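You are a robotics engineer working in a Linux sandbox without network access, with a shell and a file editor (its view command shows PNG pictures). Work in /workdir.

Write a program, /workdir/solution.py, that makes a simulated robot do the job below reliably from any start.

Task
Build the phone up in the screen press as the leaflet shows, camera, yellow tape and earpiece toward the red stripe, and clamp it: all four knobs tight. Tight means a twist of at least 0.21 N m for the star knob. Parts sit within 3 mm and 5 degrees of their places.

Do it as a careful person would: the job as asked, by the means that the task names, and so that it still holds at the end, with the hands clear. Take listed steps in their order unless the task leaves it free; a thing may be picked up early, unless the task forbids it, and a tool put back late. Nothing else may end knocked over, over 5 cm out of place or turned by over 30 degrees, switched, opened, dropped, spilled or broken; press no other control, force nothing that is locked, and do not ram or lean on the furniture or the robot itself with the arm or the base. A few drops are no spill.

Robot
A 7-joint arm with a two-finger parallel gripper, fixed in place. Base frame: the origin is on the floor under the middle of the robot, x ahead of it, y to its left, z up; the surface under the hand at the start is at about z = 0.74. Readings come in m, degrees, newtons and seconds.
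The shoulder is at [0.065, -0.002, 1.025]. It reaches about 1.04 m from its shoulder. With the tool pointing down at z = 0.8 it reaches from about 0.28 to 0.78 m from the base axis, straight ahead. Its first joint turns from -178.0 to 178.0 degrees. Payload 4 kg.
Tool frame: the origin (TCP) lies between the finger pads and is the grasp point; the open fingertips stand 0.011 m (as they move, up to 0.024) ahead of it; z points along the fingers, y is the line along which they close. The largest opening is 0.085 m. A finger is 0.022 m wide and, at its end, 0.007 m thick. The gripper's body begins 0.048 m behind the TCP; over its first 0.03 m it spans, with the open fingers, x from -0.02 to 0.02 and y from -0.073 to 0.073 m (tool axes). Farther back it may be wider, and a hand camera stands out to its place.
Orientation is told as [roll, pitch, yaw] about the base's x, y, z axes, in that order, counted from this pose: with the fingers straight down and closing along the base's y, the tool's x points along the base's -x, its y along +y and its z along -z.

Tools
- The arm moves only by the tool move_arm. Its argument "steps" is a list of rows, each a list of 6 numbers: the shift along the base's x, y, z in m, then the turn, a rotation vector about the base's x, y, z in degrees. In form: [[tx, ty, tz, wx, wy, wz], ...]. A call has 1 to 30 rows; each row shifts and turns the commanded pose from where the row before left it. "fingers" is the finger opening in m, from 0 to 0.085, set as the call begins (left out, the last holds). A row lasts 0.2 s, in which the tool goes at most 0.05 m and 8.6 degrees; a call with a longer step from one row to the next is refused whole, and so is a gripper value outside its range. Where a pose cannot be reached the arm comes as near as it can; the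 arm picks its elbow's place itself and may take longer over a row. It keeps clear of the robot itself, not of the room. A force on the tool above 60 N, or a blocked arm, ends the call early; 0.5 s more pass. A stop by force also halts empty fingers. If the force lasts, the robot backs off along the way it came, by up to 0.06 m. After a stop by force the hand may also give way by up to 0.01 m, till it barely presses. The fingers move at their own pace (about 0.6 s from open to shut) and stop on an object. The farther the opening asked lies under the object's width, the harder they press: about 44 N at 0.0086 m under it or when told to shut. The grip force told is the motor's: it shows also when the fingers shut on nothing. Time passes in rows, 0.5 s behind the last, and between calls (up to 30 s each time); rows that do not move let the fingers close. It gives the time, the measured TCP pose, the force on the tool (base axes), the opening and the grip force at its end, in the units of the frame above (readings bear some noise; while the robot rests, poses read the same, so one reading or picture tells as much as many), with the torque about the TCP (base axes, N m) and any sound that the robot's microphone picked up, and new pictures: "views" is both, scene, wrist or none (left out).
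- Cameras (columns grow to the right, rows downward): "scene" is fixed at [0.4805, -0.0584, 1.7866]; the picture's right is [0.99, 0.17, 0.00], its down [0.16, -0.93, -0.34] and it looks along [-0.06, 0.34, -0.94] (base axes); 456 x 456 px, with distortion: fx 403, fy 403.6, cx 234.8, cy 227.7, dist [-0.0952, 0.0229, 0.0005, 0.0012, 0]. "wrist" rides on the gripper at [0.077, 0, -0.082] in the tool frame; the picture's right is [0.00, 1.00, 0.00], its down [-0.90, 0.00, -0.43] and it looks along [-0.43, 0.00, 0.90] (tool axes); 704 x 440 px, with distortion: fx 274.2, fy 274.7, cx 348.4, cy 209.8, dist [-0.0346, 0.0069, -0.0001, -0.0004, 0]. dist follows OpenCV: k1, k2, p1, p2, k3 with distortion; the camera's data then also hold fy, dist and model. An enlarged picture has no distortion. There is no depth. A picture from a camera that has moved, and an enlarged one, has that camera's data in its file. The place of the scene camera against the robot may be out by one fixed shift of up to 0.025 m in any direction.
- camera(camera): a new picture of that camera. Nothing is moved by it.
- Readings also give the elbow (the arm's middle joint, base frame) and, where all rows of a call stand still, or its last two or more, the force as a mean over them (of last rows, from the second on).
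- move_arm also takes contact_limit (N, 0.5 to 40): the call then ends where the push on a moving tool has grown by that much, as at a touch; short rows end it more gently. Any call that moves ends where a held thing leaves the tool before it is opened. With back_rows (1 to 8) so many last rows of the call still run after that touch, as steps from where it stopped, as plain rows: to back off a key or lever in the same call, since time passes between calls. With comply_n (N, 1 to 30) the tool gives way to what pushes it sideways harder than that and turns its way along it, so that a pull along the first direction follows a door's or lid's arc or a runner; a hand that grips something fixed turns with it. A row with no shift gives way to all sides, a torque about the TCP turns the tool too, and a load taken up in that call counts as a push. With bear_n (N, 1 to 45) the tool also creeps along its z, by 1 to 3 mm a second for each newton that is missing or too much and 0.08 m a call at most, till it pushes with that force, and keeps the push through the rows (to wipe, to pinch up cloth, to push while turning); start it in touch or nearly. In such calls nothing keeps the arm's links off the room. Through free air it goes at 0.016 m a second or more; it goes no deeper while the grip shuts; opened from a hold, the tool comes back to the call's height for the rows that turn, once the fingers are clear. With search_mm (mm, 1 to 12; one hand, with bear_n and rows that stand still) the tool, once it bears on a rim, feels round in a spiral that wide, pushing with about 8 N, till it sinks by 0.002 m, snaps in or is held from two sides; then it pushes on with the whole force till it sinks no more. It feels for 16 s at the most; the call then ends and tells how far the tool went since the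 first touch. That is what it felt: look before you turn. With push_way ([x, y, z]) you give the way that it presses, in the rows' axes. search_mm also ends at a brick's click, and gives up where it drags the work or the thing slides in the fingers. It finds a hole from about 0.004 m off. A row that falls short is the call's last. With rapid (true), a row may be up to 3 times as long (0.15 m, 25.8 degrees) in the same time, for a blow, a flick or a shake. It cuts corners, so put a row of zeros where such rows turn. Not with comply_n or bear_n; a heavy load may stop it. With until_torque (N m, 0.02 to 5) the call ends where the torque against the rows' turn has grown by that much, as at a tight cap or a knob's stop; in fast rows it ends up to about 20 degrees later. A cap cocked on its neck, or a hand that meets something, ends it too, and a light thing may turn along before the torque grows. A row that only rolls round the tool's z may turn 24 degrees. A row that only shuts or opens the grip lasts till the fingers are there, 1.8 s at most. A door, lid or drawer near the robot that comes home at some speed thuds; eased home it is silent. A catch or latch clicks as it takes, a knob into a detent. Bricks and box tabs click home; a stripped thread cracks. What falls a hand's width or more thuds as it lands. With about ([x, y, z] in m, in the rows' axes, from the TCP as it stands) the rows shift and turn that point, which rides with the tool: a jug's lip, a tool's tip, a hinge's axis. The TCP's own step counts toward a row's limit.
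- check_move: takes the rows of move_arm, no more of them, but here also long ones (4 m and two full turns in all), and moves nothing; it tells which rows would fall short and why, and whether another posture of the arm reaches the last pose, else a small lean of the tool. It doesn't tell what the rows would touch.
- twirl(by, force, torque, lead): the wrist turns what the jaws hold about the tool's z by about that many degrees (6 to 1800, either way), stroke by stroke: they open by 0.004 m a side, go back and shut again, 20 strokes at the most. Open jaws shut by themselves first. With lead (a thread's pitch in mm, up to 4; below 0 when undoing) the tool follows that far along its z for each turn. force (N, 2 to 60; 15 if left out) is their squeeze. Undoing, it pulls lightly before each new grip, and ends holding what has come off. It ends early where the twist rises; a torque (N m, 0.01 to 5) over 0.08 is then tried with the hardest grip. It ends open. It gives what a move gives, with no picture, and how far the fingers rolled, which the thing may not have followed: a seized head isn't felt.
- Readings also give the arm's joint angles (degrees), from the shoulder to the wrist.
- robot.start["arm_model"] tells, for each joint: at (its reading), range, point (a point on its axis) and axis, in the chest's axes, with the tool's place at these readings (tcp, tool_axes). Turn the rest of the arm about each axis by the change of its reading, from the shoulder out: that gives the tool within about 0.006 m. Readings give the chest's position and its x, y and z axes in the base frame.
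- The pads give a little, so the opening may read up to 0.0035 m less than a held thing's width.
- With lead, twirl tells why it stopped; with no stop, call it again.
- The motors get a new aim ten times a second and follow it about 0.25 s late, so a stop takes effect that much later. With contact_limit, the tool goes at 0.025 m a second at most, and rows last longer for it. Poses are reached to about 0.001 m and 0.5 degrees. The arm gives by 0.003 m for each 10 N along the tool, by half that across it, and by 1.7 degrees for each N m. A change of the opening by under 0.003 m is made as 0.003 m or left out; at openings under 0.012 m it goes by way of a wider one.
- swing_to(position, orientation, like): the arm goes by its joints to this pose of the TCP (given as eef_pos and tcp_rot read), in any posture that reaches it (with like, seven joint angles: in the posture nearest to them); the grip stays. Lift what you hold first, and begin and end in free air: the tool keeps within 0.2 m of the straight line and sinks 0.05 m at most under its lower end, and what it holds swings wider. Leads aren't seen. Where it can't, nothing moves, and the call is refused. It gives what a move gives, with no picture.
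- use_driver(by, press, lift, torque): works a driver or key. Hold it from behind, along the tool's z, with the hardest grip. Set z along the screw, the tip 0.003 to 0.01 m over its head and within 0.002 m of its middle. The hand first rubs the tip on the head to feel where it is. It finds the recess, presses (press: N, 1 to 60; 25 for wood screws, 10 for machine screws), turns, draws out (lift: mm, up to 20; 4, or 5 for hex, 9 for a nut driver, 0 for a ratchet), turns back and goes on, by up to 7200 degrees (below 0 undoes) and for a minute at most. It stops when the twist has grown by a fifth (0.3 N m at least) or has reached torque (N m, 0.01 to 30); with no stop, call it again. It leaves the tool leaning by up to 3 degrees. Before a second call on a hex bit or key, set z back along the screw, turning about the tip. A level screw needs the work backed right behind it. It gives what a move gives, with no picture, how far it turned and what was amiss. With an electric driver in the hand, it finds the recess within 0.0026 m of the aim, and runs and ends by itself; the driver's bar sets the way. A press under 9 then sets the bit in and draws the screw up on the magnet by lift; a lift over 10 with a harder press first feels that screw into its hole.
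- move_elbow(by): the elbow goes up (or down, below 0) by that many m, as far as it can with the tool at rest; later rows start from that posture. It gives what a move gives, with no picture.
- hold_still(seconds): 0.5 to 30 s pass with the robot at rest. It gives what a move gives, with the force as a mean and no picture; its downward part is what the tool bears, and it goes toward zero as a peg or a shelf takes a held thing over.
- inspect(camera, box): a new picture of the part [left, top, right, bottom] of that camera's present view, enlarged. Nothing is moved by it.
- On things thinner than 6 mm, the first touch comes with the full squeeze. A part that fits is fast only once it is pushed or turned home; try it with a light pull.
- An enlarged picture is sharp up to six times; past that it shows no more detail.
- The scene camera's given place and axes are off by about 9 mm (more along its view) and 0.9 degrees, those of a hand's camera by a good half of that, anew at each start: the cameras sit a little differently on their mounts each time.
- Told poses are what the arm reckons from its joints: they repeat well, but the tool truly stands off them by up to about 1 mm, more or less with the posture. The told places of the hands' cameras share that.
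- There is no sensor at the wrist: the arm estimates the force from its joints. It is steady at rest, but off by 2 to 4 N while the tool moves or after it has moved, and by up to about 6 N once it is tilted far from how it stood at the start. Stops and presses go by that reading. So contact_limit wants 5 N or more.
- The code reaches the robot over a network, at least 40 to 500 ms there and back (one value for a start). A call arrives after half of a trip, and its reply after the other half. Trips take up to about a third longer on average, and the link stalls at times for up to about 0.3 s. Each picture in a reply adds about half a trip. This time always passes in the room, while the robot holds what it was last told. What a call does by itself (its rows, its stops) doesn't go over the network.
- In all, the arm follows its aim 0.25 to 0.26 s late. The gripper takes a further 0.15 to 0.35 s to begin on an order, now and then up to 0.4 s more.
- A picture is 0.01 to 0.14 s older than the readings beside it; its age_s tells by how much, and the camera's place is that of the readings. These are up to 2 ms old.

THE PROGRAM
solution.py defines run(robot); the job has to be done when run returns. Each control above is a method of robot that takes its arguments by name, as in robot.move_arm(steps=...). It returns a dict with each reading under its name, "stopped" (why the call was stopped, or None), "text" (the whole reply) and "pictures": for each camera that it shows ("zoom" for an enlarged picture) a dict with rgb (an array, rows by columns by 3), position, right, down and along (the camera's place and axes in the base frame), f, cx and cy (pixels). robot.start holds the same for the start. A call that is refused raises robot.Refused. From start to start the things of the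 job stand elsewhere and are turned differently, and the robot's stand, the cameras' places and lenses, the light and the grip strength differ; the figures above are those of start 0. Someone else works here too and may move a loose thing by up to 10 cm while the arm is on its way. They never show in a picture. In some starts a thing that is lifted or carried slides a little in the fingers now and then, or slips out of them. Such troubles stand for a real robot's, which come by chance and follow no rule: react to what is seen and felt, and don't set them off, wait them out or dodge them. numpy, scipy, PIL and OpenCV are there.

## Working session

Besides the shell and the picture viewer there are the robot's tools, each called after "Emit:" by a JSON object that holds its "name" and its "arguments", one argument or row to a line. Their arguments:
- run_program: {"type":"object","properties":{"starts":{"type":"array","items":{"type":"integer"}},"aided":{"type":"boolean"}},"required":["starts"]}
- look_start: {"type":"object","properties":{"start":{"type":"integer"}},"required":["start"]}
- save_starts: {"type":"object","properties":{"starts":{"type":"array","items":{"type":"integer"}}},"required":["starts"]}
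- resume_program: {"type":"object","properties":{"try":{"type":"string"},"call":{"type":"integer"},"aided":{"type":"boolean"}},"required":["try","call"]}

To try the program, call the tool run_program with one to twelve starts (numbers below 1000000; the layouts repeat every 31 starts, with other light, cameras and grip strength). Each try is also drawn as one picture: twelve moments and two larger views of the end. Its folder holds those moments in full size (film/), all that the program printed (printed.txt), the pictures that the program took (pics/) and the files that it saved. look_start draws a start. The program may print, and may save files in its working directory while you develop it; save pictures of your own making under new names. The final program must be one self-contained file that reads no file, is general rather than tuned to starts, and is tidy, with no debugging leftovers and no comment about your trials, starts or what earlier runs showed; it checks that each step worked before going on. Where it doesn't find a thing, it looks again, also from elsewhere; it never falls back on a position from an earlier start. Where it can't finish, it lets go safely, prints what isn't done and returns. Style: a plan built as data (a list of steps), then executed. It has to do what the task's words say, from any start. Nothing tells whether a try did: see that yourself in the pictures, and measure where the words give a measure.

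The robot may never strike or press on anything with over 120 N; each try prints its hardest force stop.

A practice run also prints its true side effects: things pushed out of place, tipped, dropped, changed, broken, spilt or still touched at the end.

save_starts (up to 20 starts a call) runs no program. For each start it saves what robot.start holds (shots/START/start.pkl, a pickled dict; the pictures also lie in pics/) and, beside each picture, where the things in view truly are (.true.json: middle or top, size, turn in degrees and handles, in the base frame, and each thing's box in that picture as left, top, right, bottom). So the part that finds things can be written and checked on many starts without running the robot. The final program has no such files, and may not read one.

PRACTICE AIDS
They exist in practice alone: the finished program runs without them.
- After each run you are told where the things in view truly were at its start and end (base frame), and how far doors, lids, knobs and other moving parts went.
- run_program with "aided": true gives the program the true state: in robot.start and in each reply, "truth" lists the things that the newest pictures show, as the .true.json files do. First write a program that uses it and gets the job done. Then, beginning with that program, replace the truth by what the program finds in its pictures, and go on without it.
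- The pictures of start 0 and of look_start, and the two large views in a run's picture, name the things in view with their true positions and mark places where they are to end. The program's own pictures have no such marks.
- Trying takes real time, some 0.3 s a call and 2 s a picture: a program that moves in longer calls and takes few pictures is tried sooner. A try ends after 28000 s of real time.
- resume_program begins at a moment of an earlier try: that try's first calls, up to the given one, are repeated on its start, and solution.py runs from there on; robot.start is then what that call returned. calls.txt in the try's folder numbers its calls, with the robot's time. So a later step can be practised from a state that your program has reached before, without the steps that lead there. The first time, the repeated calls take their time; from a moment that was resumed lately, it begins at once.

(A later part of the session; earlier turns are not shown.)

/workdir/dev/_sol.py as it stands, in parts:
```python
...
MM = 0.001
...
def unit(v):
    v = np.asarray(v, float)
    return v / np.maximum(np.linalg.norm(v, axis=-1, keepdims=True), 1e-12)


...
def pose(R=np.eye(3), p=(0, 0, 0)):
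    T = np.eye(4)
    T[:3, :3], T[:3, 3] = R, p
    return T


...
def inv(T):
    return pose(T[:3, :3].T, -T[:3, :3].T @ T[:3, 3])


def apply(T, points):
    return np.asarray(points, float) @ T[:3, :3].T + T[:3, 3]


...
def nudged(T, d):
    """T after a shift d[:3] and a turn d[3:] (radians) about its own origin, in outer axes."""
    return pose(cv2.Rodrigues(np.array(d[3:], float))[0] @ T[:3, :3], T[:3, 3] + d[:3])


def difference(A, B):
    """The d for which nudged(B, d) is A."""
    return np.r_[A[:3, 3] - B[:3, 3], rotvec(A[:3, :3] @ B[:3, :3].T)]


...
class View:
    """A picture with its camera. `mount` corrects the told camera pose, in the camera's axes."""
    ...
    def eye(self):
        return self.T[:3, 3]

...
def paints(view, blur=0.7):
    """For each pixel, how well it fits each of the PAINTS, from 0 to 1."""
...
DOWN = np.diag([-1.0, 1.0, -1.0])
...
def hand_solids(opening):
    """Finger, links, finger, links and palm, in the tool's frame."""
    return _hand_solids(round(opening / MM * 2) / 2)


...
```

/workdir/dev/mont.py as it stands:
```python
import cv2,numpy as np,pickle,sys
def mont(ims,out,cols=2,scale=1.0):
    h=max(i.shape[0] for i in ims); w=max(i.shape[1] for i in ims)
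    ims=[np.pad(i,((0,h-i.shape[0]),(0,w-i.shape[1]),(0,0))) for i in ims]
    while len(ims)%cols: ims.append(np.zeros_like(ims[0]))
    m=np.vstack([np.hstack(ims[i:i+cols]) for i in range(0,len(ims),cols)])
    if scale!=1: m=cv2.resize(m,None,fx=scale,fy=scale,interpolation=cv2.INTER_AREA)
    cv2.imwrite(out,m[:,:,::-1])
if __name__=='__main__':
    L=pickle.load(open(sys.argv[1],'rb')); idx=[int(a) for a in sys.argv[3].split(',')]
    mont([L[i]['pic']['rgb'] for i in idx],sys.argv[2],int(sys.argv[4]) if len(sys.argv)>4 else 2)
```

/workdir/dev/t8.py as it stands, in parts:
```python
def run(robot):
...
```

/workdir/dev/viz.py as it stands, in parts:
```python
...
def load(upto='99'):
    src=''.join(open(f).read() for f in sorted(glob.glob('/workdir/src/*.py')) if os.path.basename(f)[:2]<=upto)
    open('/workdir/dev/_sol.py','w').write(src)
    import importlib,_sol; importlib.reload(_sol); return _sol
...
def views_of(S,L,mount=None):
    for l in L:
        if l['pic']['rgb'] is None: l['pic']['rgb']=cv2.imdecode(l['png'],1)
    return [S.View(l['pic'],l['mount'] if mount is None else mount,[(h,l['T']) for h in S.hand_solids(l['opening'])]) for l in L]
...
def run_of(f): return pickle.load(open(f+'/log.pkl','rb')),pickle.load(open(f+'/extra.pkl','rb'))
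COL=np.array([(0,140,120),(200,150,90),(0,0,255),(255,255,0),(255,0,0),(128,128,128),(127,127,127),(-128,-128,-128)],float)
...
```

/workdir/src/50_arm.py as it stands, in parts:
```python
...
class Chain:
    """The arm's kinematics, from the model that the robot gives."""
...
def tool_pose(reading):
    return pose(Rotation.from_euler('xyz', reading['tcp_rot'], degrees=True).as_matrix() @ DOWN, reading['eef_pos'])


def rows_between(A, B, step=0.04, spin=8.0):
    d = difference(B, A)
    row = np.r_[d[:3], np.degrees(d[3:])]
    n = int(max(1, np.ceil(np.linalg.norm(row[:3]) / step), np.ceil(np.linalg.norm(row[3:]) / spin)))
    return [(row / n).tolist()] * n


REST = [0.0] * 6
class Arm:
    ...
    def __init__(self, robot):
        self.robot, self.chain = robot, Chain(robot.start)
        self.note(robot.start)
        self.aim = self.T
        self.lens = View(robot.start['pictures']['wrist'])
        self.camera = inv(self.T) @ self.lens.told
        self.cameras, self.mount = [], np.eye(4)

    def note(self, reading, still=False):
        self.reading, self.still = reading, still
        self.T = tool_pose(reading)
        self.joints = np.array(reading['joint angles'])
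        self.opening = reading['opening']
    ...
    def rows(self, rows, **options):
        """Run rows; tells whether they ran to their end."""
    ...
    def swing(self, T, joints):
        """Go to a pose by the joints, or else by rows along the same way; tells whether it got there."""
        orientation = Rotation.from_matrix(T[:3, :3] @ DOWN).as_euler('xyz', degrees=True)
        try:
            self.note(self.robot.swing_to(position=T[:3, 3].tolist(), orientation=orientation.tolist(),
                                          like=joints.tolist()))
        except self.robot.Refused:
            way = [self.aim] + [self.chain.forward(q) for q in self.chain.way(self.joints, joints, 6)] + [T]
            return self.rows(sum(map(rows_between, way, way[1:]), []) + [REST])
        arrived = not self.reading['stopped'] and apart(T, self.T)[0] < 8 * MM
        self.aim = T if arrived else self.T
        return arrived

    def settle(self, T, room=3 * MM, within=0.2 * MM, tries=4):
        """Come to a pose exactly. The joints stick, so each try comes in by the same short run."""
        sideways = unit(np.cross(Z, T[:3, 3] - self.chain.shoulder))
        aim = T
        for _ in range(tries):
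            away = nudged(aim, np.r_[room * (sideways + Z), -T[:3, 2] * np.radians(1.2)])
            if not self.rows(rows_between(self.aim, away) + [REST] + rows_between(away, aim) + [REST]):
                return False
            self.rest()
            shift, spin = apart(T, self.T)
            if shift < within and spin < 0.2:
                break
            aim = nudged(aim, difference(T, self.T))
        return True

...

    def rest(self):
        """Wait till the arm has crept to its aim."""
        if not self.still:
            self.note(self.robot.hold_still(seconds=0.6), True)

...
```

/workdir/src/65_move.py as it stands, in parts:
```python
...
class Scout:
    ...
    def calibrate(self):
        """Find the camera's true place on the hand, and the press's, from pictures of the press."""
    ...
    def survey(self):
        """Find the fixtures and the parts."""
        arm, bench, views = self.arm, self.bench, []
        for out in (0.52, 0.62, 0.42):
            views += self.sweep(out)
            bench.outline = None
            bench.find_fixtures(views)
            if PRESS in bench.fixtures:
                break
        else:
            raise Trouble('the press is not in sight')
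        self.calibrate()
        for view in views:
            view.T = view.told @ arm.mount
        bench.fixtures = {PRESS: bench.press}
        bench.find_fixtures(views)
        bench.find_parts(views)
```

```bash
cd /workdir; grep -v '^$' runs/029_start2/printed.txt | cut -c1-44 | pr -3 -t -w 140
```

```text
POSE (0.36, 0.4, 0.92) -135 [53.11488417 32.    1.95 -> -0.20  1.80  0.10   0.1	 0.2 -0.1 [    0.48 -> -0.10 -0.30 -0.90   0.1	0.2  0.4 [
 -8.11488417]				        2.10 -> -0.10  1.80  0.10   0.1	 0.2 -0.1 [    0.56 -> -0.10 -0.20 -0.90   0.1	0.2  0.4 [
axis 0					        1.80 -> -0.10  1.80  0.10   0.1	 0.2 -0.1 [    0.64 -> -0.10 -0.20 -0.90   0.1	0.2  0.4 [
 0.00 ->  0.10	0.40  0.20   0.1  0.2  0.3 [    1.50 ->	 0.30  1.00  0.20   0.1	 0.2 -0.1 [    0.72 -> -0.10 -0.20 -0.90   0.1	0.2  0.9 [
 0.15 ->  0.10	0.40  0.20   0.1  0.2  0.3 [    1.20 ->	 0.30  1.00  0.10   0.1	 0.2 -0.1 [    0.80 -> -0.10 -0.20 -0.90   0.1	0.2  0.9 [
 0.30 ->  0.20	0.40  0.20   0.1  0.2  0.3 [    0.90 -> -0.60  0.70  0.10   0.1	 0.2 -0.1 [    0.88 -> -0.10 -0.20 -0.90   0.1	0.2  0.9 [
 0.45 ->  0.20	0.40  0.20   0.1  0.2  0.3 [    0.60 -> -0.60  0.70  0.10   0.1	 0.2 -0.1 [    0.96 -> -0.10 -0.20 -0.90   0.1	0.2  0.9 [
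 0.60 ->  0.20	0.40  0.20   0.1  0.2  0.3 [    0.30 -> -0.40 -0.30  0.10   0.1	 0.2 -0.1 [    1.04 -> -0.10 -0.20 -0.90   0.1	0.2  0.9 [
 0.75 ->  0.20	0.40  0.20   0.1  0.2  0.3 [    0.00 -> -0.40 -0.30  0.10   0.1	 0.2 -0.1 [    1.12 -> -0.10 -0.20 -0.90   0.1	0.2  0.9 [
 0.90 ->  0.20	0.40  0.20   0.1  0.2  0.3 [   axis 2					       0.96 -> -0.10 -0.20 -0.90   0.1	0.2  0.9 [
 1.05 ->  0.20	0.40  0.20   0.1  0.2  0.3 [    0.00 -> -0.40 -0.30  0.10   0.1	 0.2 -0.1 [    0.80 -> -0.10 -0.20 -0.90   0.1	0.2  0.9 [
 1.20 ->  0.60	0.20  0.30   0.1  0.2 -0.1 [    0.15 -> -0.40 -0.30  0.10   0.1	 0.2 -0.1 [    0.64 -> -0.10 -0.20 -0.90   0.1	0.2  0.9 [
 1.35 ->  0.60	0.20  0.30   0.1  0.2 -0.1 [    0.30 -> -0.40 -0.30  0.10   0.1	 0.2 -0.1 [    0.48 -> -0.10 -0.20 -0.90   0.1	0.2  0.4 [
 1.50 ->  0.60	0.20  0.30   0.1  0.2 -0.1 [    0.45 -> -0.40 -0.30  0.10   0.1	 0.2 -0.1 [    0.32 -> -0.10 -0.20 -0.90   0.1	0.2  0.4 [
 1.65 ->  1.80	0.60  0.20   0.1  0.2 -0.1 [    0.60 -> -0.40 -0.30  0.10   0.1	 0.2 -0.1 [    0.16 -> -0.10 -0.20 -0.90   0.1	0.2  0.4 [
 1.80 ->  1.80	0.60  0.30   0.1  0.2 -0.1 [    0.75 -> -0.40 -0.30  0.10   0.1	 0.2 -0.1 [    0.00 -> -0.10 -0.20 -0.90   0.1	0.2 -0.1 [
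 1.95 ->  1.80	0.60  0.30   0.1  0.2 -0.1 [    0.90 -> -0.40 -0.30  0.10   0.1	 0.2 -0.1 [   axis 3
 2.10 ->  1.80	0.50  0.30   0.1  0.2 -0.1 [    1.05 -> -0.30 -0.20  1.10   0.1	 0.2 -0.1 [    0.00 -> -0.10 -0.20 -0.90   0.1	0.2 -0.1 [
 1.80 ->  1.80	0.60  0.30   0.1  0.2 -0.1 [    1.20 -> -0.30 -0.20  1.10   0.1	 0.2 -0.1 [    0.08 -> -0.10 -0.20 -0.90   0.1	0.2 -0.1 [
 1.50 ->  1.80	0.60  0.30   0.1  0.2 -0.1 [    1.35 -> -0.30 -0.20  1.10   0.1	 0.2 -0.1 [    0.16 -> -0.10 -0.20 -0.90   0.1	0.2 -0.1 [
 1.20 ->  0.80	0.00  0.00   0.1  0.2 -0.1 [    1.50 -> -0.30 -0.20  1.10   0.1	 0.2 -0.1 [    0.24 -> -0.10 -0.20 -0.90   0.1	0.2 -0.1 [
 0.90 ->  0.80	0.00  0.00   0.1  0.2 -0.1 [    1.65 -> -0.30 -0.20  1.10   0.1	 0.2 -0.1 [    0.32 -> -0.10 -0.20 -0.90   0.1	0.2 -0.1 [
 0.60 ->  0.80	0.00  0.00   0.1  0.2 -0.1 [    1.80 -> -0.30 -0.20  1.10   0.1	 0.2 -0.1 [    0.40 -> -0.40  0.10 -0.50   0.4	0.1 -0.1 [
 0.30 -> -0.40 -0.10  0.20   0.1  0.2 -0.1 [    1.95 -> -0.30 -0.20  1.10   0.1	 0.2 -0.1 [    0.48 -> -0.40  0.10 -0.40   0.4 -0.0 -0.1 [
 0.00 -> -0.40 -0.20  0.20   0.1  0.2 -0.1 [    2.10 -> -0.30 -0.20  1.10   0.1	 0.2 -0.1 [    0.56 -> -0.40  0.10 -0.40   0.4 -0.0 -0.1 [
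axis 1					        1.80 -> -0.30 -0.20  1.10   0.1	 0.2 -0.1 [    0.64 -> -0.40  0.10 -0.40   0.4 -0.0 -0.1 [
 0.00 -> -0.40 -0.10  0.20   0.1  0.2 -0.1 [    1.50 -> -0.30 -0.20  1.10   0.1	 0.2 -0.1 [    0.72 -> -0.40  0.10 -0.40   0.4 -0.0 -0.1 [
 0.15 -> -0.40 -0.10  0.20   0.1  0.2 -0.1 [    1.20 -> -0.30 -0.20  1.10   0.1	 0.2 -0.1 [    0.80 -> -0.30  0.00 -0.30   0.9	0.2 -0.1 [
 0.30 -> -0.40 -0.10  0.20   0.1  0.2 -0.1 [    0.90 -> -0.30 -0.30  0.20   0.1	 0.2 -0.1 [    0.88 -> -0.30  0.00 -0.40   0.9	0.2 -0.1 [
 0.45 -> -0.40 -0.10  0.20   0.1  0.2 -0.1 [    0.60 -> -0.30 -0.30  0.30   0.1	 0.2 -0.1 [    0.96 -> -0.30  0.00 -0.40   0.9	0.2 -0.1 [
 0.60 -> -0.60	0.60 -0.10   0.1  0.2 -0.1 [    0.30 -> -0.30 -0.30  0.30   0.1	 0.2 -0.1 [    1.04 -> -0.30  0.00 -0.40   0.9	0.2 -0.1 [
 0.75 -> -0.60	0.60  0.00   0.1  0.2 -0.1 [    0.00 -> -0.10 -0.30 -1.00   0.1	 0.2 -0.1 [    1.12 -> -0.30  0.00 -0.40   0.9	0.2 -0.1 [
 0.90 -> -0.60	0.60  0.00   0.1  0.2 -0.1 [   axis 5					       0.96 -> -0.30  0.00 -0.40   0.9	0.2 -0.1 [
 1.05 -> -0.60	0.60  0.00   0.1  0.2 -0.1 [    0.00 -> -0.10 -0.30 -0.90   0.1	 0.2 -0.1 [    0.80 -> -0.30  0.00 -0.40   0.9	0.2 -0.1 [
 1.20 -> -0.60	0.60  0.00   0.1  0.2 -0.1 [    0.08 -> -0.10 -0.30 -0.90   0.1	 0.2 -0.1 [    0.64 -> -0.30  0.00 -0.40   0.9	0.2 -0.1 [
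 1.35 -> -0.60	0.60  0.00   0.1  0.2 -0.1 [    0.16 -> -0.10 -0.30 -0.90   0.1	 0.2 -0.1 [    0.48 -> -0.40  0.00 -0.40   0.4 -0.0 -0.1 [
 1.50 -> -0.60	0.60  0.00   0.1  0.2 -0.1 [    0.24 -> -0.10 -0.30 -0.90   0.1	 0.2  0.4 [    0.32 -> -0.30  0.10 -0.40   0.4 -0.0 -0.1 [
 1.65 -> -0.60	0.60  0.00   0.1  0.2 -0.1 [    0.32 -> -0.10 -0.30 -0.90   0.1	 0.2  0.4 [    0.16 -> -0.30  0.10 -0.40   0.4 -0.0 -0.1 [
 1.80 -> -0.20	1.80  0.10   0.1  0.2 -0.1 [    0.40 -> -0.10 -0.30 -0.90   0.1	 0.2  0.4 [    0.00 -> -0.40  0.20 -0.40  -0.1 -0.1 -0.1 [
```

```bash
cd /workdir; for r in runs/02[0-7]_start*; do echo "== $r"; grep -v '^$' $r/printed.txt | awk '/^==/{s=$2 $3} /choose/{c=$4" "$5} /regard/{l=$0; gsub(/[][]/," ",l); n=split(l,a," "); m=a[5]*a[5]+a[6]*a[6]+a[7]*a[7]; if (m>2.2) print s,c,prev1,"|",$0} /left the tool|slipped|not in the f/{print s,c,substr($0,1,150)} {prev1=$1}' | cut -c1-150; done
```

```text
== runs/020_start1
== runs/021_start1
cornerstops w21+12 30>5 lower |  regard #130 p30 0.57 [ 6.71 -0.37 -6.4  -0.03  0.39 -0.05] op 20.7
cornerstops w21+12 30>5 lower |  regard #139 p31 0.67 [-6.25  0.34  5.98 -0.06  0.28 -0.13] op 20.7
housing w58+12 0>0    #307 swing_to {} -> the held thing left the tool; the commanded pose is now the measured one [283.7 476.4 811.2] F [1.2, 1.7, 1.
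housing w58+12 0>0 housing: the part slipped out of the fingers
== runs/022_start1
== runs/022_start13
== runs/022_start2
== runs/023_start2
cornerstops w21+12 0>0 lower |  regard #226 p48 0.41 [ 1.11  0.61 -1.14 -0.03 -0.22 -0.01] op 20.8
starknobs w26+12 0>0 star knobs: the part is not in the fingers
starknobs w26+12 0>0 star knobs: the part is not in the fingers
starknobs w26+12 0>0 star knobs: the part is not in the fingers
starknobs w26+12 0>0 star knobs: the part is not in the fingers
starknobs w26+12 0>0 TROUBLE the part is not in the fingers
== runs/024_start2
== runs/025_start2
== runs/026_start2
== runs/027_start0
cornerstops w21+12 45>39 choose |  regard #469 p111 0.41 [ 1.63  0.33  1.31 -0.01  1.17  0.02] op 20.9
housing w58+12 0>0 choose |  regard #633 p148 0.37 [-1.64  0.29 -0.55 -0.02  0.18 -0.07] op 58.0
logicboard w37+12 0>0 choose |  regard #715 p167 0.76 [ 0.73  0.76 -1.45 -0.04  0.55  0.72] op 36.7
logicboard w37+12 0>0 pick |  regard #720 p168 0.79 [ 0.29  0.06  2.34 -0.04 -0.5  -0.34] op 36.7
== runs/027_start1
cornerstops w30+6 2>2    #305 swing_to {} -> the held thing left the tool; the commanded pose is now the measured one [538.  122.4 803.5] F [-0.4, -0.
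cornerstops w30+6 2>2 corner stops: the part slipped out of the fingers
== runs/027_start2
== runs/027_start4
```

```bash
cd /workdir; for r in runs/021_start1 runs/022_start1 runs/022_start13 runs/018_start13 runs/017_start13 runs/016_start3; do echo "== $r"; grep -v '^$' $r/printed.txt | grep -E 'regard|pick|lower|let_go|rouble|hold|held' | cut -c1-130 | head -28; done
```

```text
== runs/021_start1
 regard #60 p18 0.82 [ 0.17  0.25  0.39 -0.11  0.1   0.06] op 20.7
 pick #61 p18 True 0.82 op 20.7 grip 21
 regard #67 p20 0.82 [-0.   -0.07  0.02 -0.   -0.26 -0.09] op 20.7
 lower #82 p20 short 0.4 lag [ 0.2  -0.3   3.36] F [-1.4 -3.1  6.4]
 let_go #82 [65.5 33.2  0.2] yaw -180.0 tilt 0.3 F [-1.4 -3.1  6.4]
 regard #109 p27 0.66 [ 0.1   1.02 -0.    0.05 -0.26  0.09] op 20.7
 pick #110 p27 True 0.66 op 20.7 grip 20
 regard #116 p29 0.73 [-0.18 -0.48  0.01  0.    0.08  0.  ] op 20.7
 lower #128 p29 short 7.2 lag [ 0.   -0.5   3.99] F [ 0.  -2.5  4.4]
 regard #130 p30 0.57 [ 6.71 -0.37 -6.4  -0.03  0.39 -0.05] op 20.7
 lower #138 p30 short 14.9 lag [-1.47  2.51  5.68] F [-2.1  1.7  8.4]
 regard #139 p31 0.67 [-6.25  0.34  5.98 -0.06  0.28 -0.13] op 20.7
 lower #154 p31 short 0.6 lag [0.2  0.1  3.62] F [-0.9 -0.8  5.6]
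 let_go #154 [-65.7  33.1   0.6] yaw -90.1 tilt 0.2 F [-0.9 -0.8  5.6]
 regard #181 p38 0.71 [ 0.79  0.6   0.07 -0.05 -0.09 -0.01] op 29.6
 pick #182 p38 True 0.71 op 29.6 grip 25
 regard #186 p39 0.72 [-0.21  0.05  0.15 -0.06 -0.06  0.02] op 29.6
 let_go #188 [364.3 -61.   -0.6] yaw 88.9 tilt 46.0 F [ 0.6 -0.2  2.5]
 regard #209 p44 0.70 [ 0.66  0.53  0.3  -0.05 -0.32 -0.03] op 29.6
 pick #210 p44 True 0.70 op 29.6 grip 24
 regard #215 p46 0.73 [-0.11 -0.03 -0.02  0.02 -0.22 -0.11] op 29.6
 lower #230 p46 short 0.4 lag [ 0.2  -0.1   3.39] F [-0.2  0.   7.9]
 let_go #230 [-65.3 -32.3   0.2] yaw 0.1 tilt 0.2 F [-0.2  0.   7.9]
 regard #257 p53 0.54 [-0.3   0.69  0.11 -0.   -0.02 -0.02] op 20.7
 pick #258 p53 True 0.54 op 20.7 grip 24
 regard #263 p55 0.50 [ 0.01  0.13 -0.1  -0.01 -0.06 -0.09] op 20.7
 lower #278 p55 short 0.3 lag [0.3  0.1  3.28] F [ 0.7 -1.3  7.6]
 let_go #278 [ 65.6 -31.4   0.3] yaw 89.9 tilt 0.4 F [ 0.7 -1.3  7.6]
== runs/022_start1
 regard #60 p18 0.90 [ 0.01  0.87  0.38 -0.09  0.05  0.14] op 58.1
 pick #61 p18 True 0.90 op 58.1 grip 24
 let_go #70 [-227.9  -89.3   -0.9] yaw 4.0 tilt 0.3 F [0.  0.5 0.7]
 regard #91 p25 0.95 [-0.26  0.73  0.25 -0.03  0.07  0.12] op 58.1
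 pick #92 p25 True 0.95 op 58.1 grip 25
 let_go #101 [-234.8    0.5   -1.5] yaw 3.8 tilt 0.3 F [0.4 1.  0.1]
 regard #122 p32 0.95 [ 0.67  0.66 -0.31 -0.02  0.74 -0.13] op 56.2
 pick #123 p32 True 0.95 op 56.2 grip 23
 let_go #132 [-242.5   90.1   -1. ] yaw -176.0 tilt 0.2 F [0.1 0.5 1.7]
 regard #153 p39 0.81 [-0.43  0.91  0.12 -0.07 -0.24  0.59] op 50.3
 pick #154 p39 True 0.81 op 50.3 grip 20
 let_go #161 [-385.4   39.1   -0.9] yaw 3.8 tilt 0.3 F [0.5 1.4 2. ]
 regard #182 p46 0.87 [-0.34  0.86  0.1  -0.06  0.09 -0.16] op 58.1
 pick #183 p46 True 0.87 op 58.1 grip 24
 let_go #192 [-227.8  -89.5   -1.1] yaw 3.6 tilt 0.2 F [0.7 1.  0.6]
 regard #213 p53 0.92 [-0.61  0.74  0.2  -0.11 -0.04  0.32] op 58.1
 pick #214 p53 True 0.92 op 58.1 grip 24
 let_go #223 [-235.1   -0.2   -1.4] yaw 3.8 tilt 0.3 F [-0.6  0.1  0.7]
== runs/022_start13
 regard #66 p20 0.87 [-0.17 -0.04 -0.39 -0.07  0.42 -0.12] op 58.1
 pick #67 p20 True 0.87 op 58.1 grip 32
 let_go #76 [-209.7 -102.3   -0.6] yaw 1.1 tilt 0.3 F [-0.7  1.8 -1.9]
 regard #97 p27 0.99 [-0.39 -0.15  0.11 -0.    0.25 -0.19] op 58.1
 pick #98 p27 True 0.99 op 58.1 grip 32
 let_go #107 [-210.8  -12.    -0.6] yaw 1.0 tilt 0.3 F [-0.3  0.9 -1.2]
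 regard #128 p34 0.77 [ 0.71  0.01 -0.39  0.01  0.9  -0.21] op 55.6
 pick #129 p34 True 0.77 op 55.6 grip 30
 let_go #138 [-211.5   78.1   -1.2] yaw -178.8 tilt 0.2 F [-1.4  1.2 -1.6]
 regard #159 p41 0.85 [-0.46  0.03 -0.05  0.01 -0.46 -0.13] op 50.4
 pick #160 p41 True 0.85 op 50.4 grip 32
 let_go #169 [-358.6   35.2   -1. ] yaw 1.0 tilt 0.2 F [-0.2  1.2 -0.9]
 regard #190 p48 0.90 [ 0.05 -0.04 -0.39 -0.08  0.52  0.16] op 58.1
 pick #191 p48 True 0.90 op 58.1 grip 27
 let_go #200 [-209.6 -102.7   -1. ] yaw 1.1 tilt 0.1 F [-1.2  0.6 -1.3]
 regard #221 p55 0.99 [-0.19 -0.15 -0.14 -0.01  0.22 -0.19] op 58.1
 pick #222 p55 True 0.99 op 58.1 grip 32
 let_go #231 [-211.7  -13.    -1. ] yaw 1.1 tilt 0.2 F [-2.   1.3 -1.5]
== runs/018_start13
 pick #46 p19 True 0.94 op 58.1 grip 33
 regard #47 p20 0.81 [ 0.08 -0.28 -0.04 -0.06 -0.38 -0.21] op 58.1
rows t 121.2 grip 31.9 regard #49 p21 0.89 [ 0.36 -0.25 -0.05 -0.04  0.45  0.11] op 58.1
rows t 123.6 grip 32.4 regard #51 p22 0.80 [-0.43  0.25 -0.05 -0.06 -0.6  -0.23] op 58.1
rows t 126.0 grip 32.7 regard #53 p23 0.91 [ 0.24  0.01 -0.06 -0.04  0.53  0.25] op 58.1
rows t 128.3 grip 32.3 regard #55 p24 0.92 [-0.06 -0.1  -0.08 -0.05  0.17 -0.01] op 58.1
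swing t 130.5 grip 32.6 regard #57 p25 0.90 [ 0.52 -0.41 -0.01  0.   -0.22 -0.09] op 58.1
swing t 132.6 grip 31.8 regard #59 p26 0.53 [-0.82  1.1  -0.03  0.02 -1.31  0.16] op 58.1
swing t 134.7 grip 31.8 regard #61 p27 0.91 [ 0.54 -0.49 -0.   -0.01  1.38 -0.07] op 58.1
swing t 136.8 grip 32.5 regard #63 p28 0.81 [-0.55 -0.15 -0.05 -0.04 -0.48 -0.15] op 58.1
 let_go #64 [-208.9 -102.2   -1.3] yaw 1.1 tilt 0.3 F [-1.2  1.5  2. ]
 pick #81 p32 True 0.86 op 56.0 grip 31
 regard #82 p33 0.58 [ 0.01  0.77  0.    0.   -0.32  0.22] op 56.0
swing t 174.9 grip 31.5 regard #84 p34 0.62 [-0.36  0.12  0.    0.   -0.04  0.03] op 56.0
swing t 176.8 grip 31.2 regard #86 p35 0.59 [ 0.01 -0.02  0.    0.   -0.06 -0.07] op 56.0
swing t 178.8 grip 30.7 regard #88 p36 0.51 [ 0.46 -2.06  0.01 -0.   -0.07  0.09] op 56.0
swing t 180.8 grip 31.3 regard #90 p37 0.66 [-0.21 -0.78  0.    0.01  0.62  0.11] op 56.0
rows t 183.4 grip 31.1 regard #92 p38 0.66 [ 0.16  0.16 -0.    0.01  0.22 -0.06] op 56.0
rows t 185.9 grip 31.5 regard #94 p39 0.64 [-0.46  0.26 -0.    0.01  0.25 -0.08] op 56.0
rows t 188.5 grip 31.1 regard #96 p40 0.63 [ 0.73  0.15 -0.    0.   -0.01  0.01] op 56.0
rows t 191.1 grip 30.8 regard #98 p41 0.65 [-0.51 -0.41  0.    0.    0.06 -0.02] op 56.0
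 let_go #99 [-211.4   77.9   -1.4] yaw 0.7 tilt 0.3 F [-1.6  1.4  0.4]
== runs/017_start13
 pick #50 p23 True 0.82 op 20.6 grip 32
 regard #51 p24 0.70 [ 0.19  0.15 -0.01  0.02  0.11 -0.07] op 20.6
 regard #56 p26 0.70 [-0.79 -0.16  0.01  0.01 -0.15  0.02] op 20.6
 lower #64 p26 short 8.5 lag [-0.2  -0.4   4.65] F [-4.7 -0.9  9.5]
 regard #65 p27 0.73 [ 0.77  0.58 -1.05  0.03  0.28 -0.06] op 20.6
 lower #72 p27 short 10.0 lag [ 0.12 -0.3   4.26] F [-3.2  0.3  7.3]
 regard #73 p28 0.73 [-0.14 -0.61  0.46  0.    0.17 -0.14] op 20.6
 lower #84 p28 short 1.1 lag [0.   0.   4.12] F [-2.2 -0.5  5.5]
 let_go #84 [-65.1  33.5   1.1] yaw -90.0 tilt 0.3 F [-2.2 -0.5  5.5]
 pick #107 p34 True 0.76 op 20.6 grip 27
 regard #108 p35 0.61 [ 0.35 -0.62  0.02 -0.01 -0.21 -0.07] op 20.6
 regard #112 p37 0.63 [-0.1   0.31 -0.    0.    0.04  0.06] op 20.6
 lower #123 p37 short 0.8 lag [0.1  0.   3.79] F [-1.7 -1.4  6.7]
 let_go #123 [-66.1 -31.4   0.7] yaw 0.0 tilt 0.2 F [-1.7 -1.4  6.7]
 pick #141 p43 False 0.35 op 27.3 grip 0
 pick #156 p47 True 0.64 op 20.6 grip 26
 regard #157 p48 0.69 [ 0.42 -0.12  0.09 -0.02 -1.04 -0.04] op 20.6
 regard #162 p50 0.74 [ 0.94 -0.26 -0.01 -0.02  0.18  0.05] op 20.6
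 lower #170 p50 short 8.4 lag [0.19 0.04 4.69] F [-2.9  1.6  6.4]
 regard #171 p51 0.55 [ 0.61  0.28 -0.89 -0.01 -0.45 -0.  ] op 20.6
 lower #181 p51 short 1.4 lag [ 0.2  -0.    3.55] F [-1.8  3.1  6. ]
 let_go #181 [64.9 32.2  1.6] yaw -179.9 tilt 0.4 F [-1.8  3.1  6. ]
 pick #204 p57 True 0.87 op 20.6 grip 32
 regard #205 p58 0.52 [ 0.17 -1.35 -0.01 -0.02 -0.24 -0.09] op 20.6
 regard #209 p60 0.58 [-0.8   1.67 -0.    0.01 -0.02 -0.12] op 20.6
 lower #220 p60 short 0.7 lag [ 0.   -0.    3.67] F [-2.   1.1  5.7]
 let_go #220 [ 65.1 -32.7   0.6] yaw 90.2 tilt 0.4 F [-2.   1.1  5.7]
 pick #243 p66 True 0.93 op 58.1 grip 32
== runs/016_start3
 pick #46 p19 True 0.76 op 20.8 grip 28
 regard #47 p20 0.67 [ 0.21  0.64  0.01  0.01  0.11 -0.06] op 20.8
 regard #51 p22 0.83 [ 0.81 -0.94 -0.02  0.02 -0.24 -0.08] op 20.8
 lower #59 p22 short 8.6 lag [-0.3   0.    4.93] F [-2.  -1.3  6.6]
 regard #60 p23 0.62 [ 0.73  0.15 -0.91  0.01 -0.22 -0.07] op 20.8
 lower #70 p23 short 1.5 lag [0.1  0.   3.21] F [-1.1 -2.9  3.1]
 let_go #70 [66.6 32.2  1.4] yaw -179.8 tilt 0.2 F [-1.1 -2.9  3.1]
 pick #91 p29 True 0.73 op 20.8 grip 26
 regard #92 p30 0.68 [ 0.34  0.81  0.03  0.01  0.35 -0.06] op 20.8
 regard #96 p32 0.68 [-0.54 -1.06 -0.02 -0.01 -0.29  0.13] op 20.8
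 lower #107 p32 short 0.4 lag [0.3  0.2  3.44] F [-1.2 -2.1  4.5]
 let_go #107 [-65.7 -32.2   0.3] yaw -0.1 tilt 0.2 F [-1.2 -2.1  4.5]
 pick #128 p38 True 0.85 op 21.3 grip 27
 regard #129 p39 0.56 [ 0.26 -0.76 -0.01  0.01  0.14 -0.18] op 21.3
 regard #133 p41 0.70 [-0.35  0.64 -0.    0.03  0.05  0.04] op 21.3
 lower #144 p41 short 0.9 lag [0.1  0.   3.87] F [-1.1 -1.5  5.3]
 let_go #144 [-65.3  33.4   0.7] yaw -90.0 tilt 0.1 F [-1.1 -1.5  5.3]
 pick #165 p47 True 0.75 op 29.1 grip 29
 regard #166 p48 0.79 [ 0.21  0.    0.   -0.03  0.01  0.2 ] op 29.1
   #167 swing_to {} -> the held thing left the tool; the commanded pose is now the measured one [510.  189.2 838.4] F [1.6, 0.6, 0
```

```bash
cd /workdir; cat > dev/v3.py <<'EOF'
# pictures with their paints: v3.py run idx...
import sys; sys.path.insert(0,'dev')
from viz import *
S=load('89'); ims=[]
for a in sys.argv[1:]:
    r,k=a.split(':'); L,E=run_of('runs/'+r); v=views_of(S,[L[int(k)]])[0]
    ims+= [np.ascontiguousarray((255*(v.rgb/255.)**.7).astype('u1')), np.clip(S.paints(v)@COL,0,255).astype('u1')]
mont([cv2.resize(i,None,fx=.7,fy=.7,interpolation=cv2.INTER_AREA) for i in ims],'dev/m.png',4)
EOF
python3 - <<'EOF'
import pickle
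L=pickle.load(open('/workdir/runs/023_start2/log.pkl','rb'))
print([(k,l['tag']) for k,l in enumerate(L) if l['tag'] in('sight','inspect')][-30:],len(L))
EOF
python3 dev/v3.py 027_start2:145 027_start2:164 027_start2:165 027_start2:168 027_start0:181 027_start0:182
```

```text
[(69, 'sight'), (71, 'inspect'), (72, 'inspect'), (79, 'sight'), (81, 'inspect'), (82, 'inspect'), (89, 'sight'), (91, 'inspect'), (92, 'inspect'), (99, 'sight'), (101, 'inspect'), (102, 'inspect'), (108, 'sight'), (110, 'inspect'), (111, 'inspect'), (117, 'sight'), (119, 'inspect'), (120, 'inspect'), (126, 'sight'), (128, 'inspect'), (129, 'inspect'), (135, 'sight'), (137, 'inspect'), (138, 'inspect'), (144, 'sight'), (146, 'inspect'), (147, 'inspect'), (153, 'sight'), (155, 'inspect'), (156, 'inspect')] 176
```

View /workdir/dev/m.png

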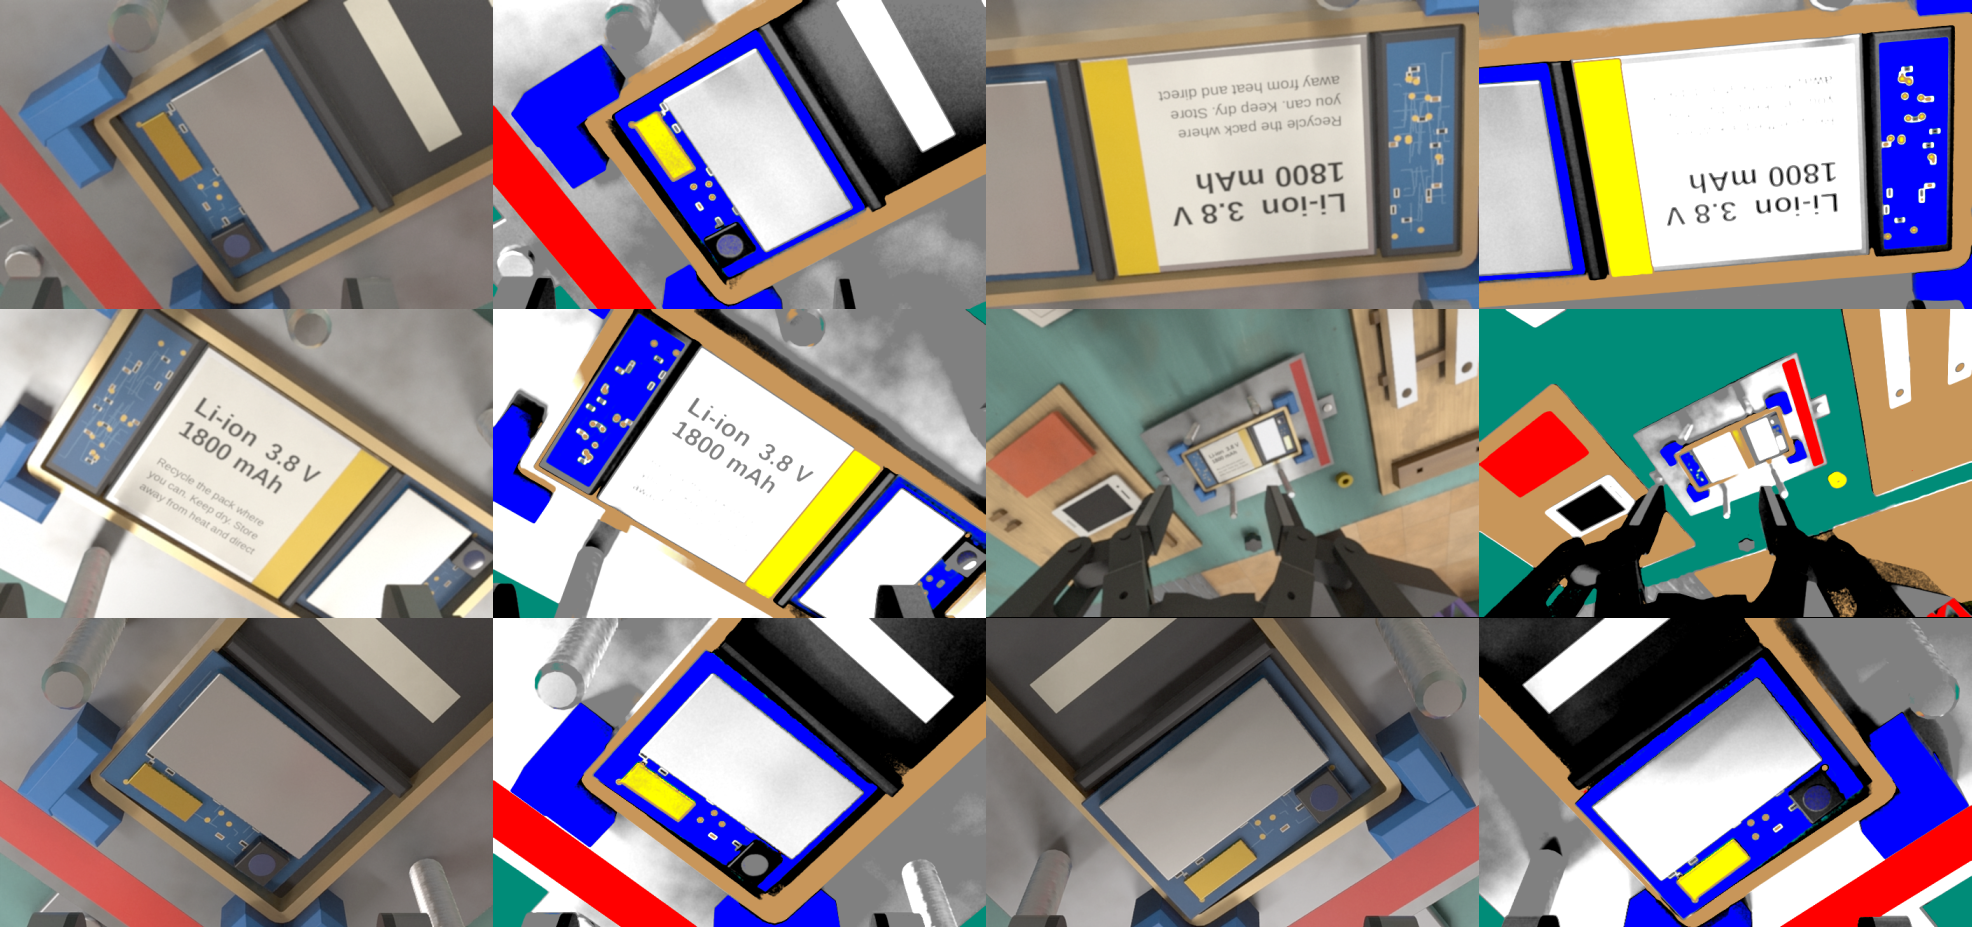

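```bash
cd /workdir; python3 - <<'EOF'
import re
p='src/50_arm.py'; s=open(p).read()
s=s.replace('''        self.robot, self.chain = robot, Chain(robot.start)
        self.note(robot.start)
        self.aim = self.T
        self.lens = View(robot.start['pictures']['wrist'])
        self.camera = inv(self.T) @ self.lens.told
        self.cameras, self.mount = [], np.eye(4)

    def note(self, reading, still=False):
        self.reading, self.still = reading, still
        self.T = tool_pose(reading)
''','''        self.robot, self.chain = robot, Chain(robot.start)
        self.offset, self.mount, self.pairs = np.zeros(6), np.eye(4), []
        self.note(robot.start)
        self.aim = self.T
        self.lens = View(robot.start['pictures']['wrist'])
        self.camera = inv(self.T) @ self.lens.told

    def note(self, reading, still=False):
        self.reading, self.still = reading, still
        self.T = nudged(tool_pose(reading), self.offset)
''')
s=s.replace('''        orientation = Rotation.from_matrix(T[:3, :3] @ DOWN).as_euler('xyz', degrees=True)
        try:
            self.note(self.robot.swing_to(position=T[:3, 3].tolist(), orientation=orientation.tolist(),
''','''        asked = nudged(T, -self.offset)
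        orientation = Rotation.from_matrix(asked[:3, :3] @ DOWN).as_euler('xyz', degrees=True)
        try:
            self.note(self.robot.swing_to(position=asked[:3, 3].tolist(), orientation=orientation.tolist(),
''')
a=s.index('    def settle('); b=s.index('    def rest(self):')
s=s[:a]+'''    def misses(self, T):
        """How far, as seen from above, the fingertips stand off their place at a tool pose."""
        tips = np.array([[-0.02, 0, 0.02], [0.02, 0, 0.02]])
        return max(map(gap, apply(T, tips), apply(self.T, tips)))

    def settle(self, T, within):
        """Come close to a pose. The joints stick, so each try comes in anew by the same short run."""
        sideways = unit(np.cross(Z, T[:3, 3] - self.chain.shoulder))
        aim = T
        for count in range(10):
            away = nudged(aim, np.r_[3 * MM * (sideways + Z), -T[:3, 2] * np.radians(1.2)])
            if not self.rows(rows_between(self.aim, away) + [REST] + rows_between(away, aim) + [REST] * 4):
                return
            self.still, off = True, difference(T, self.T)
            if self.misses(T) < within * (1 + count / 10) and abs(off[2]) < 0.7 * MM:
                return
            aim = nudged(aim, 0.7 * off * [1, 1, 1, 0, 0, 1])

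    def view(self, picture):
        """A picture from the hand. Its camera's place also tells where the tool stands."""
        view = View(picture, self.mount)
        self.pairs.append((tool_pose(self.reading), view.told))
        self.T = view.told @ inv(self.camera)
        view.hand = [(solid, self.T) for solid in hand_solids(self.opening)]
        return view

    def reconcile(self):
        """Find the fixed offset between the tool's readings and the places told for its camera."""
        def errors(d):
            gaps = [difference(nudged(T, d[:6]) @ nudged(self.camera, d[6:]), told) for T, told in self.pairs]
            return np.r_[np.ravel(np.array(gaps) * [1, 1, 1, 0.17, 0.17, 0.17]) / (0.15 * MM),
                         d[:3] / (np.array([1, 1, 0.1]) * MM), d[3:6] / np.radians(0.1)]

        d = least_squares(errors, np.zeros(12), x_scale=MM).x
        self.aim, self.T = (nudged(T, d[:6] - self.offset) for T in (self.aim, self.T))
        self.offset, self.camera = d[:6], nudged(self.camera, d[6:])

'''+s[b:]
open(p,'w').write(s)

p='src/65_move.py'; s=open(p).read()
s=s.replace('''        self.calibrate()
        for view''','''        self.calibrate()
        arm.reconcile()
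        for view''')
open(p,'w').write(s)
EOF
cat > dev/b2.py <<'EOF'
# travel failure in 027_start4
import sys; sys.path.insert(0,'dev')
from viz import *
S=load('89'); np.set_printoptions(suppress=True,precision=3,linewidth=170)
EOF
grep -v '^$' runs/027_start4/printed.txt | grep -vE 'regard|sight' | cut -c1-170
```

```text
 calibrate #42 p13 [439.1 326.5 759.3] yaw -45.1 tilt 0.0
== corner stops
 examine_small #49 p16 STOP True [583.4 320.9 750.8] yaw 3.9 tilt 0.0
 choose #49 p16 w21+12 0>0 seat
 pick #61 p18 True 0.83 op 20.8 grip 43
 lower #114 p28 short 0.3 lag [ 0.1  -0.1   3.28] F [-1.6 -1.3  6.2]
 let_go #116 [-65.9 -32.3   0.1] yaw -0.0 tilt 0.4 F [-1.7 -1.4  6.4]
 inspect #131 p33 False 0.00 off 4.2 [ 0.   -4.24  0.  ] [0. 0. 0.]
corner stops: the part does not sit in its seat
 examine_small #140 p36 STOP True [369.8 350.  772.8] yaw 44.8 tilt 180.0
 choose #140 p36 w21+12 30>48 down [  1.5 635.4 758.5] yaw 95.5 tilt 101.7
 pick #153 p38 True 0.32 op 21.2 grip 36
 let_go #160 [-528.   -90.8    0.1] yaw 140.6 tilt 101.7 F [ 1.5 -0.6  2.9]
 examine_small #172 p42 STOP True [ -8.3 637.  757. ] yaw 132.8 tilt 90.9
 choose #172 p42 w21+12 21>21 down [  4.2 644.6 752.7] yaw -178.6 tilt 48.9
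 pick #184 p44 True 0.58 op 21.2 grip 35
 let_go #189 [-532.2  -82.7   -6.2] yaw -133.7 tilt 48.9 F [1.  0.2 0.4]
 examine_small #199 p48 STOP True [  9.3 646.2 750.1] yaw 179.9 tilt 35.4
 choose #199 p48 w21+12 30>5 seat
   REFUSED swing_to it found no way there; nothing moved
 pick #212 p50 True 0.54 op 21.2 grip 36
 lower #264 p60 short -0.9 lag [-1.44 -0.03  2.14] F [-1.1 -1.7  4.6]
 let_go #266 [-66.7 -32.4  -0.9] yaw -0.1 tilt 0.2 F [-1.2 -1.7  4.5]
 inspect #275 p63 True 1.00 off 0.4 [ 0.17 -0.18  0.05] [0.1 0.1 0.9]
 examine_small #285 p68 STOP True [356.6 271.8 747.3] yaw -157.5 tilt 90.0
 choose #285 p68 w21+12 40>47 down [596.1  65.2 765. ] yaw -101.3 tilt 21.1
 pick #291 p69 False 0.00 op 32.8 grip 0
corner stops: the part is not where it was
 examine_small #295 p70 STOP False [356.6 271.8 747.3] yaw -157.5 tilt 90.0
 examine_small #303 p73 STOP True [756.7 -38.7 750.3] yaw -66.6 tilt 42.7
 choose #303 p73 w30+12 2>2 down [  5.8 640.2 750.7] yaw 127.8 tilt 46.1
 pick #315 p75 True 0.53 op 29.6 grip 43
 let_go #322 [-528.4  -84.9   -8.4] yaw 172.8 tilt 45.9 F [ 1.3 -0.2  0.3]
 examine_small #332 p79 STOP True [  5.8 640.3 750.3] yaw 131.5 tilt 42.7
 choose #332 p79 w30+12 23>20 seat
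 pick #344 p81 True 0.69 op 29.6 grip 43
corner stops: no clear way for the arm
 let_go #344 [-529.1  -85.    20.6] yaw 177.4 tilt 42.9 F [ 2.4  1.  -1.1]
 examine_small #357 p85 STOP True [-56.2 656.3 747.3] yaw 21.9 tilt 90.0
 choose #357 p85 w23+12 50>41 down [  2.5 646.  759.5] yaw -140.6 tilt 52.8
   REFUSED swing_to it found no way there; nothing moved
   REFUSED swing_to it found no way there; nothing moved
 pick #373 p87 True 0.69 op 22.8 grip 43
   REFUSED swing_to it found no way there; nothing moved
   REFUSED swing_to it found no way there; nothing moved
 let_go #382 [-534.7  -82.8    0.3] yaw -95.1 tilt 52.8 F [ 1.8 -0.8 -0.6]
 examine_small #389 p89 STOP False [  0.2 640.2 758.8] yaw 0.0 tilt 0.0
 examine_small #396 p92 STOP True [ -1.8 623.6 754. ] yaw 108.1 tilt 90.0
 choose #396 p92 w30+12 15>29 down [  5.8 640.2 751. ] yaw 127.8 tilt 46.1
 pick #408 p94 True 0.45 op 29.2 grip 42
 let_go #414 [-528.1  -85.2   -7.8] yaw 172.9 tilt 46.0 F [ 1.8 -1.2 -0.5]
 examine_small #425 p98 STOP True [  4.8 641.3 750.3] yaw 124.3 tilt 42.7
 choose #425 p98 w30+12 23>20 seat
 pick #437 p100 True 0.79 op 29.2 grip 43
corner stops: no clear way for the arm
 let_go #437 [-530.   -85.2   21.5] yaw 169.9 tilt 42.6 F [ 2.2  0.4 -0.9]
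 examine_small #450 p104 STOP True [-50.1 663.9 747.3] yaw 25.4 tilt 90.0
 choose #450 p104 w21+12 40>47 down [ -5.7 643.1 755.2] yaw -69.8 tilt 16.1
 pick #462 p106 True 0.68 op 20.8 grip 35
   REFUSED swing_to it found no way there; nothing moved
 let_go #469 [-538.9  -91.    -4.3] yaw -24.7 tilt 15.9 F [ 0.6 -1.9  0.8]
 examine_small #481 p110 STOP True [ -1.4 647.  750.3] yaw -88.2 tilt 42.7
 choose #481 p110 w30+12 23>20 seat
 pick #493 p112 True 0.73 op 29.2 grip 43
corner stops: no clear way for the arm
 let_go #493 [-538.1  -85.3   21.8] yaw -42.9 tilt 42.6 F [ 1.   0.1 -0.2]
 examine_small #506 p116 STOP True [ 54.9 584.9 747.3] yaw 168.7 tilt 90.0
 choose #506 p116 w21+6 0>3 down [  1.8 644.6 748.6] yaw -84.6 tilt 93.4
 pick #518 p118 True 0.83 op 20.8 grip 44
 let_go #523 [-534.2  -85.   -10.6] yaw -39.6 tilt 93.5 F [0.8 0.2 0.7]
 examine_small #533 p122 STOP True [  2.2 645.3 747.3] yaw -84.5 tilt 90.0
 choose #533 p122 w21+12 45>42 down [ -5.9 642.8 754.1] yaw -67.2 tilt 16.1
   REFUSED swing_to it found no way there; nothing moved
   REFUSED swing_to it found no way there; nothing moved
 pick #549 p124 True 0.64 op 20.8 grip 35
   REFUSED swing_to it found no way there; nothing moved
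 let_go #557 [-538.   -91.5   -5.4] yaw -22.2 tilt 16.1 F [ 1.  -1.9  0.4]
 examine_small #568 p128 STOP True [  1.4 640.7 750.3] yaw -81.1 tilt 42.7
 choose #568 p128 w30+12 23>20 seat
 pick #580 p130 True 0.86 op 29.6 grip 43
corner stops: no clear way for the arm
TROUBLE no clear way for the arm
t 948.7 real 427.17101526260376 cpu 54.592109036
```

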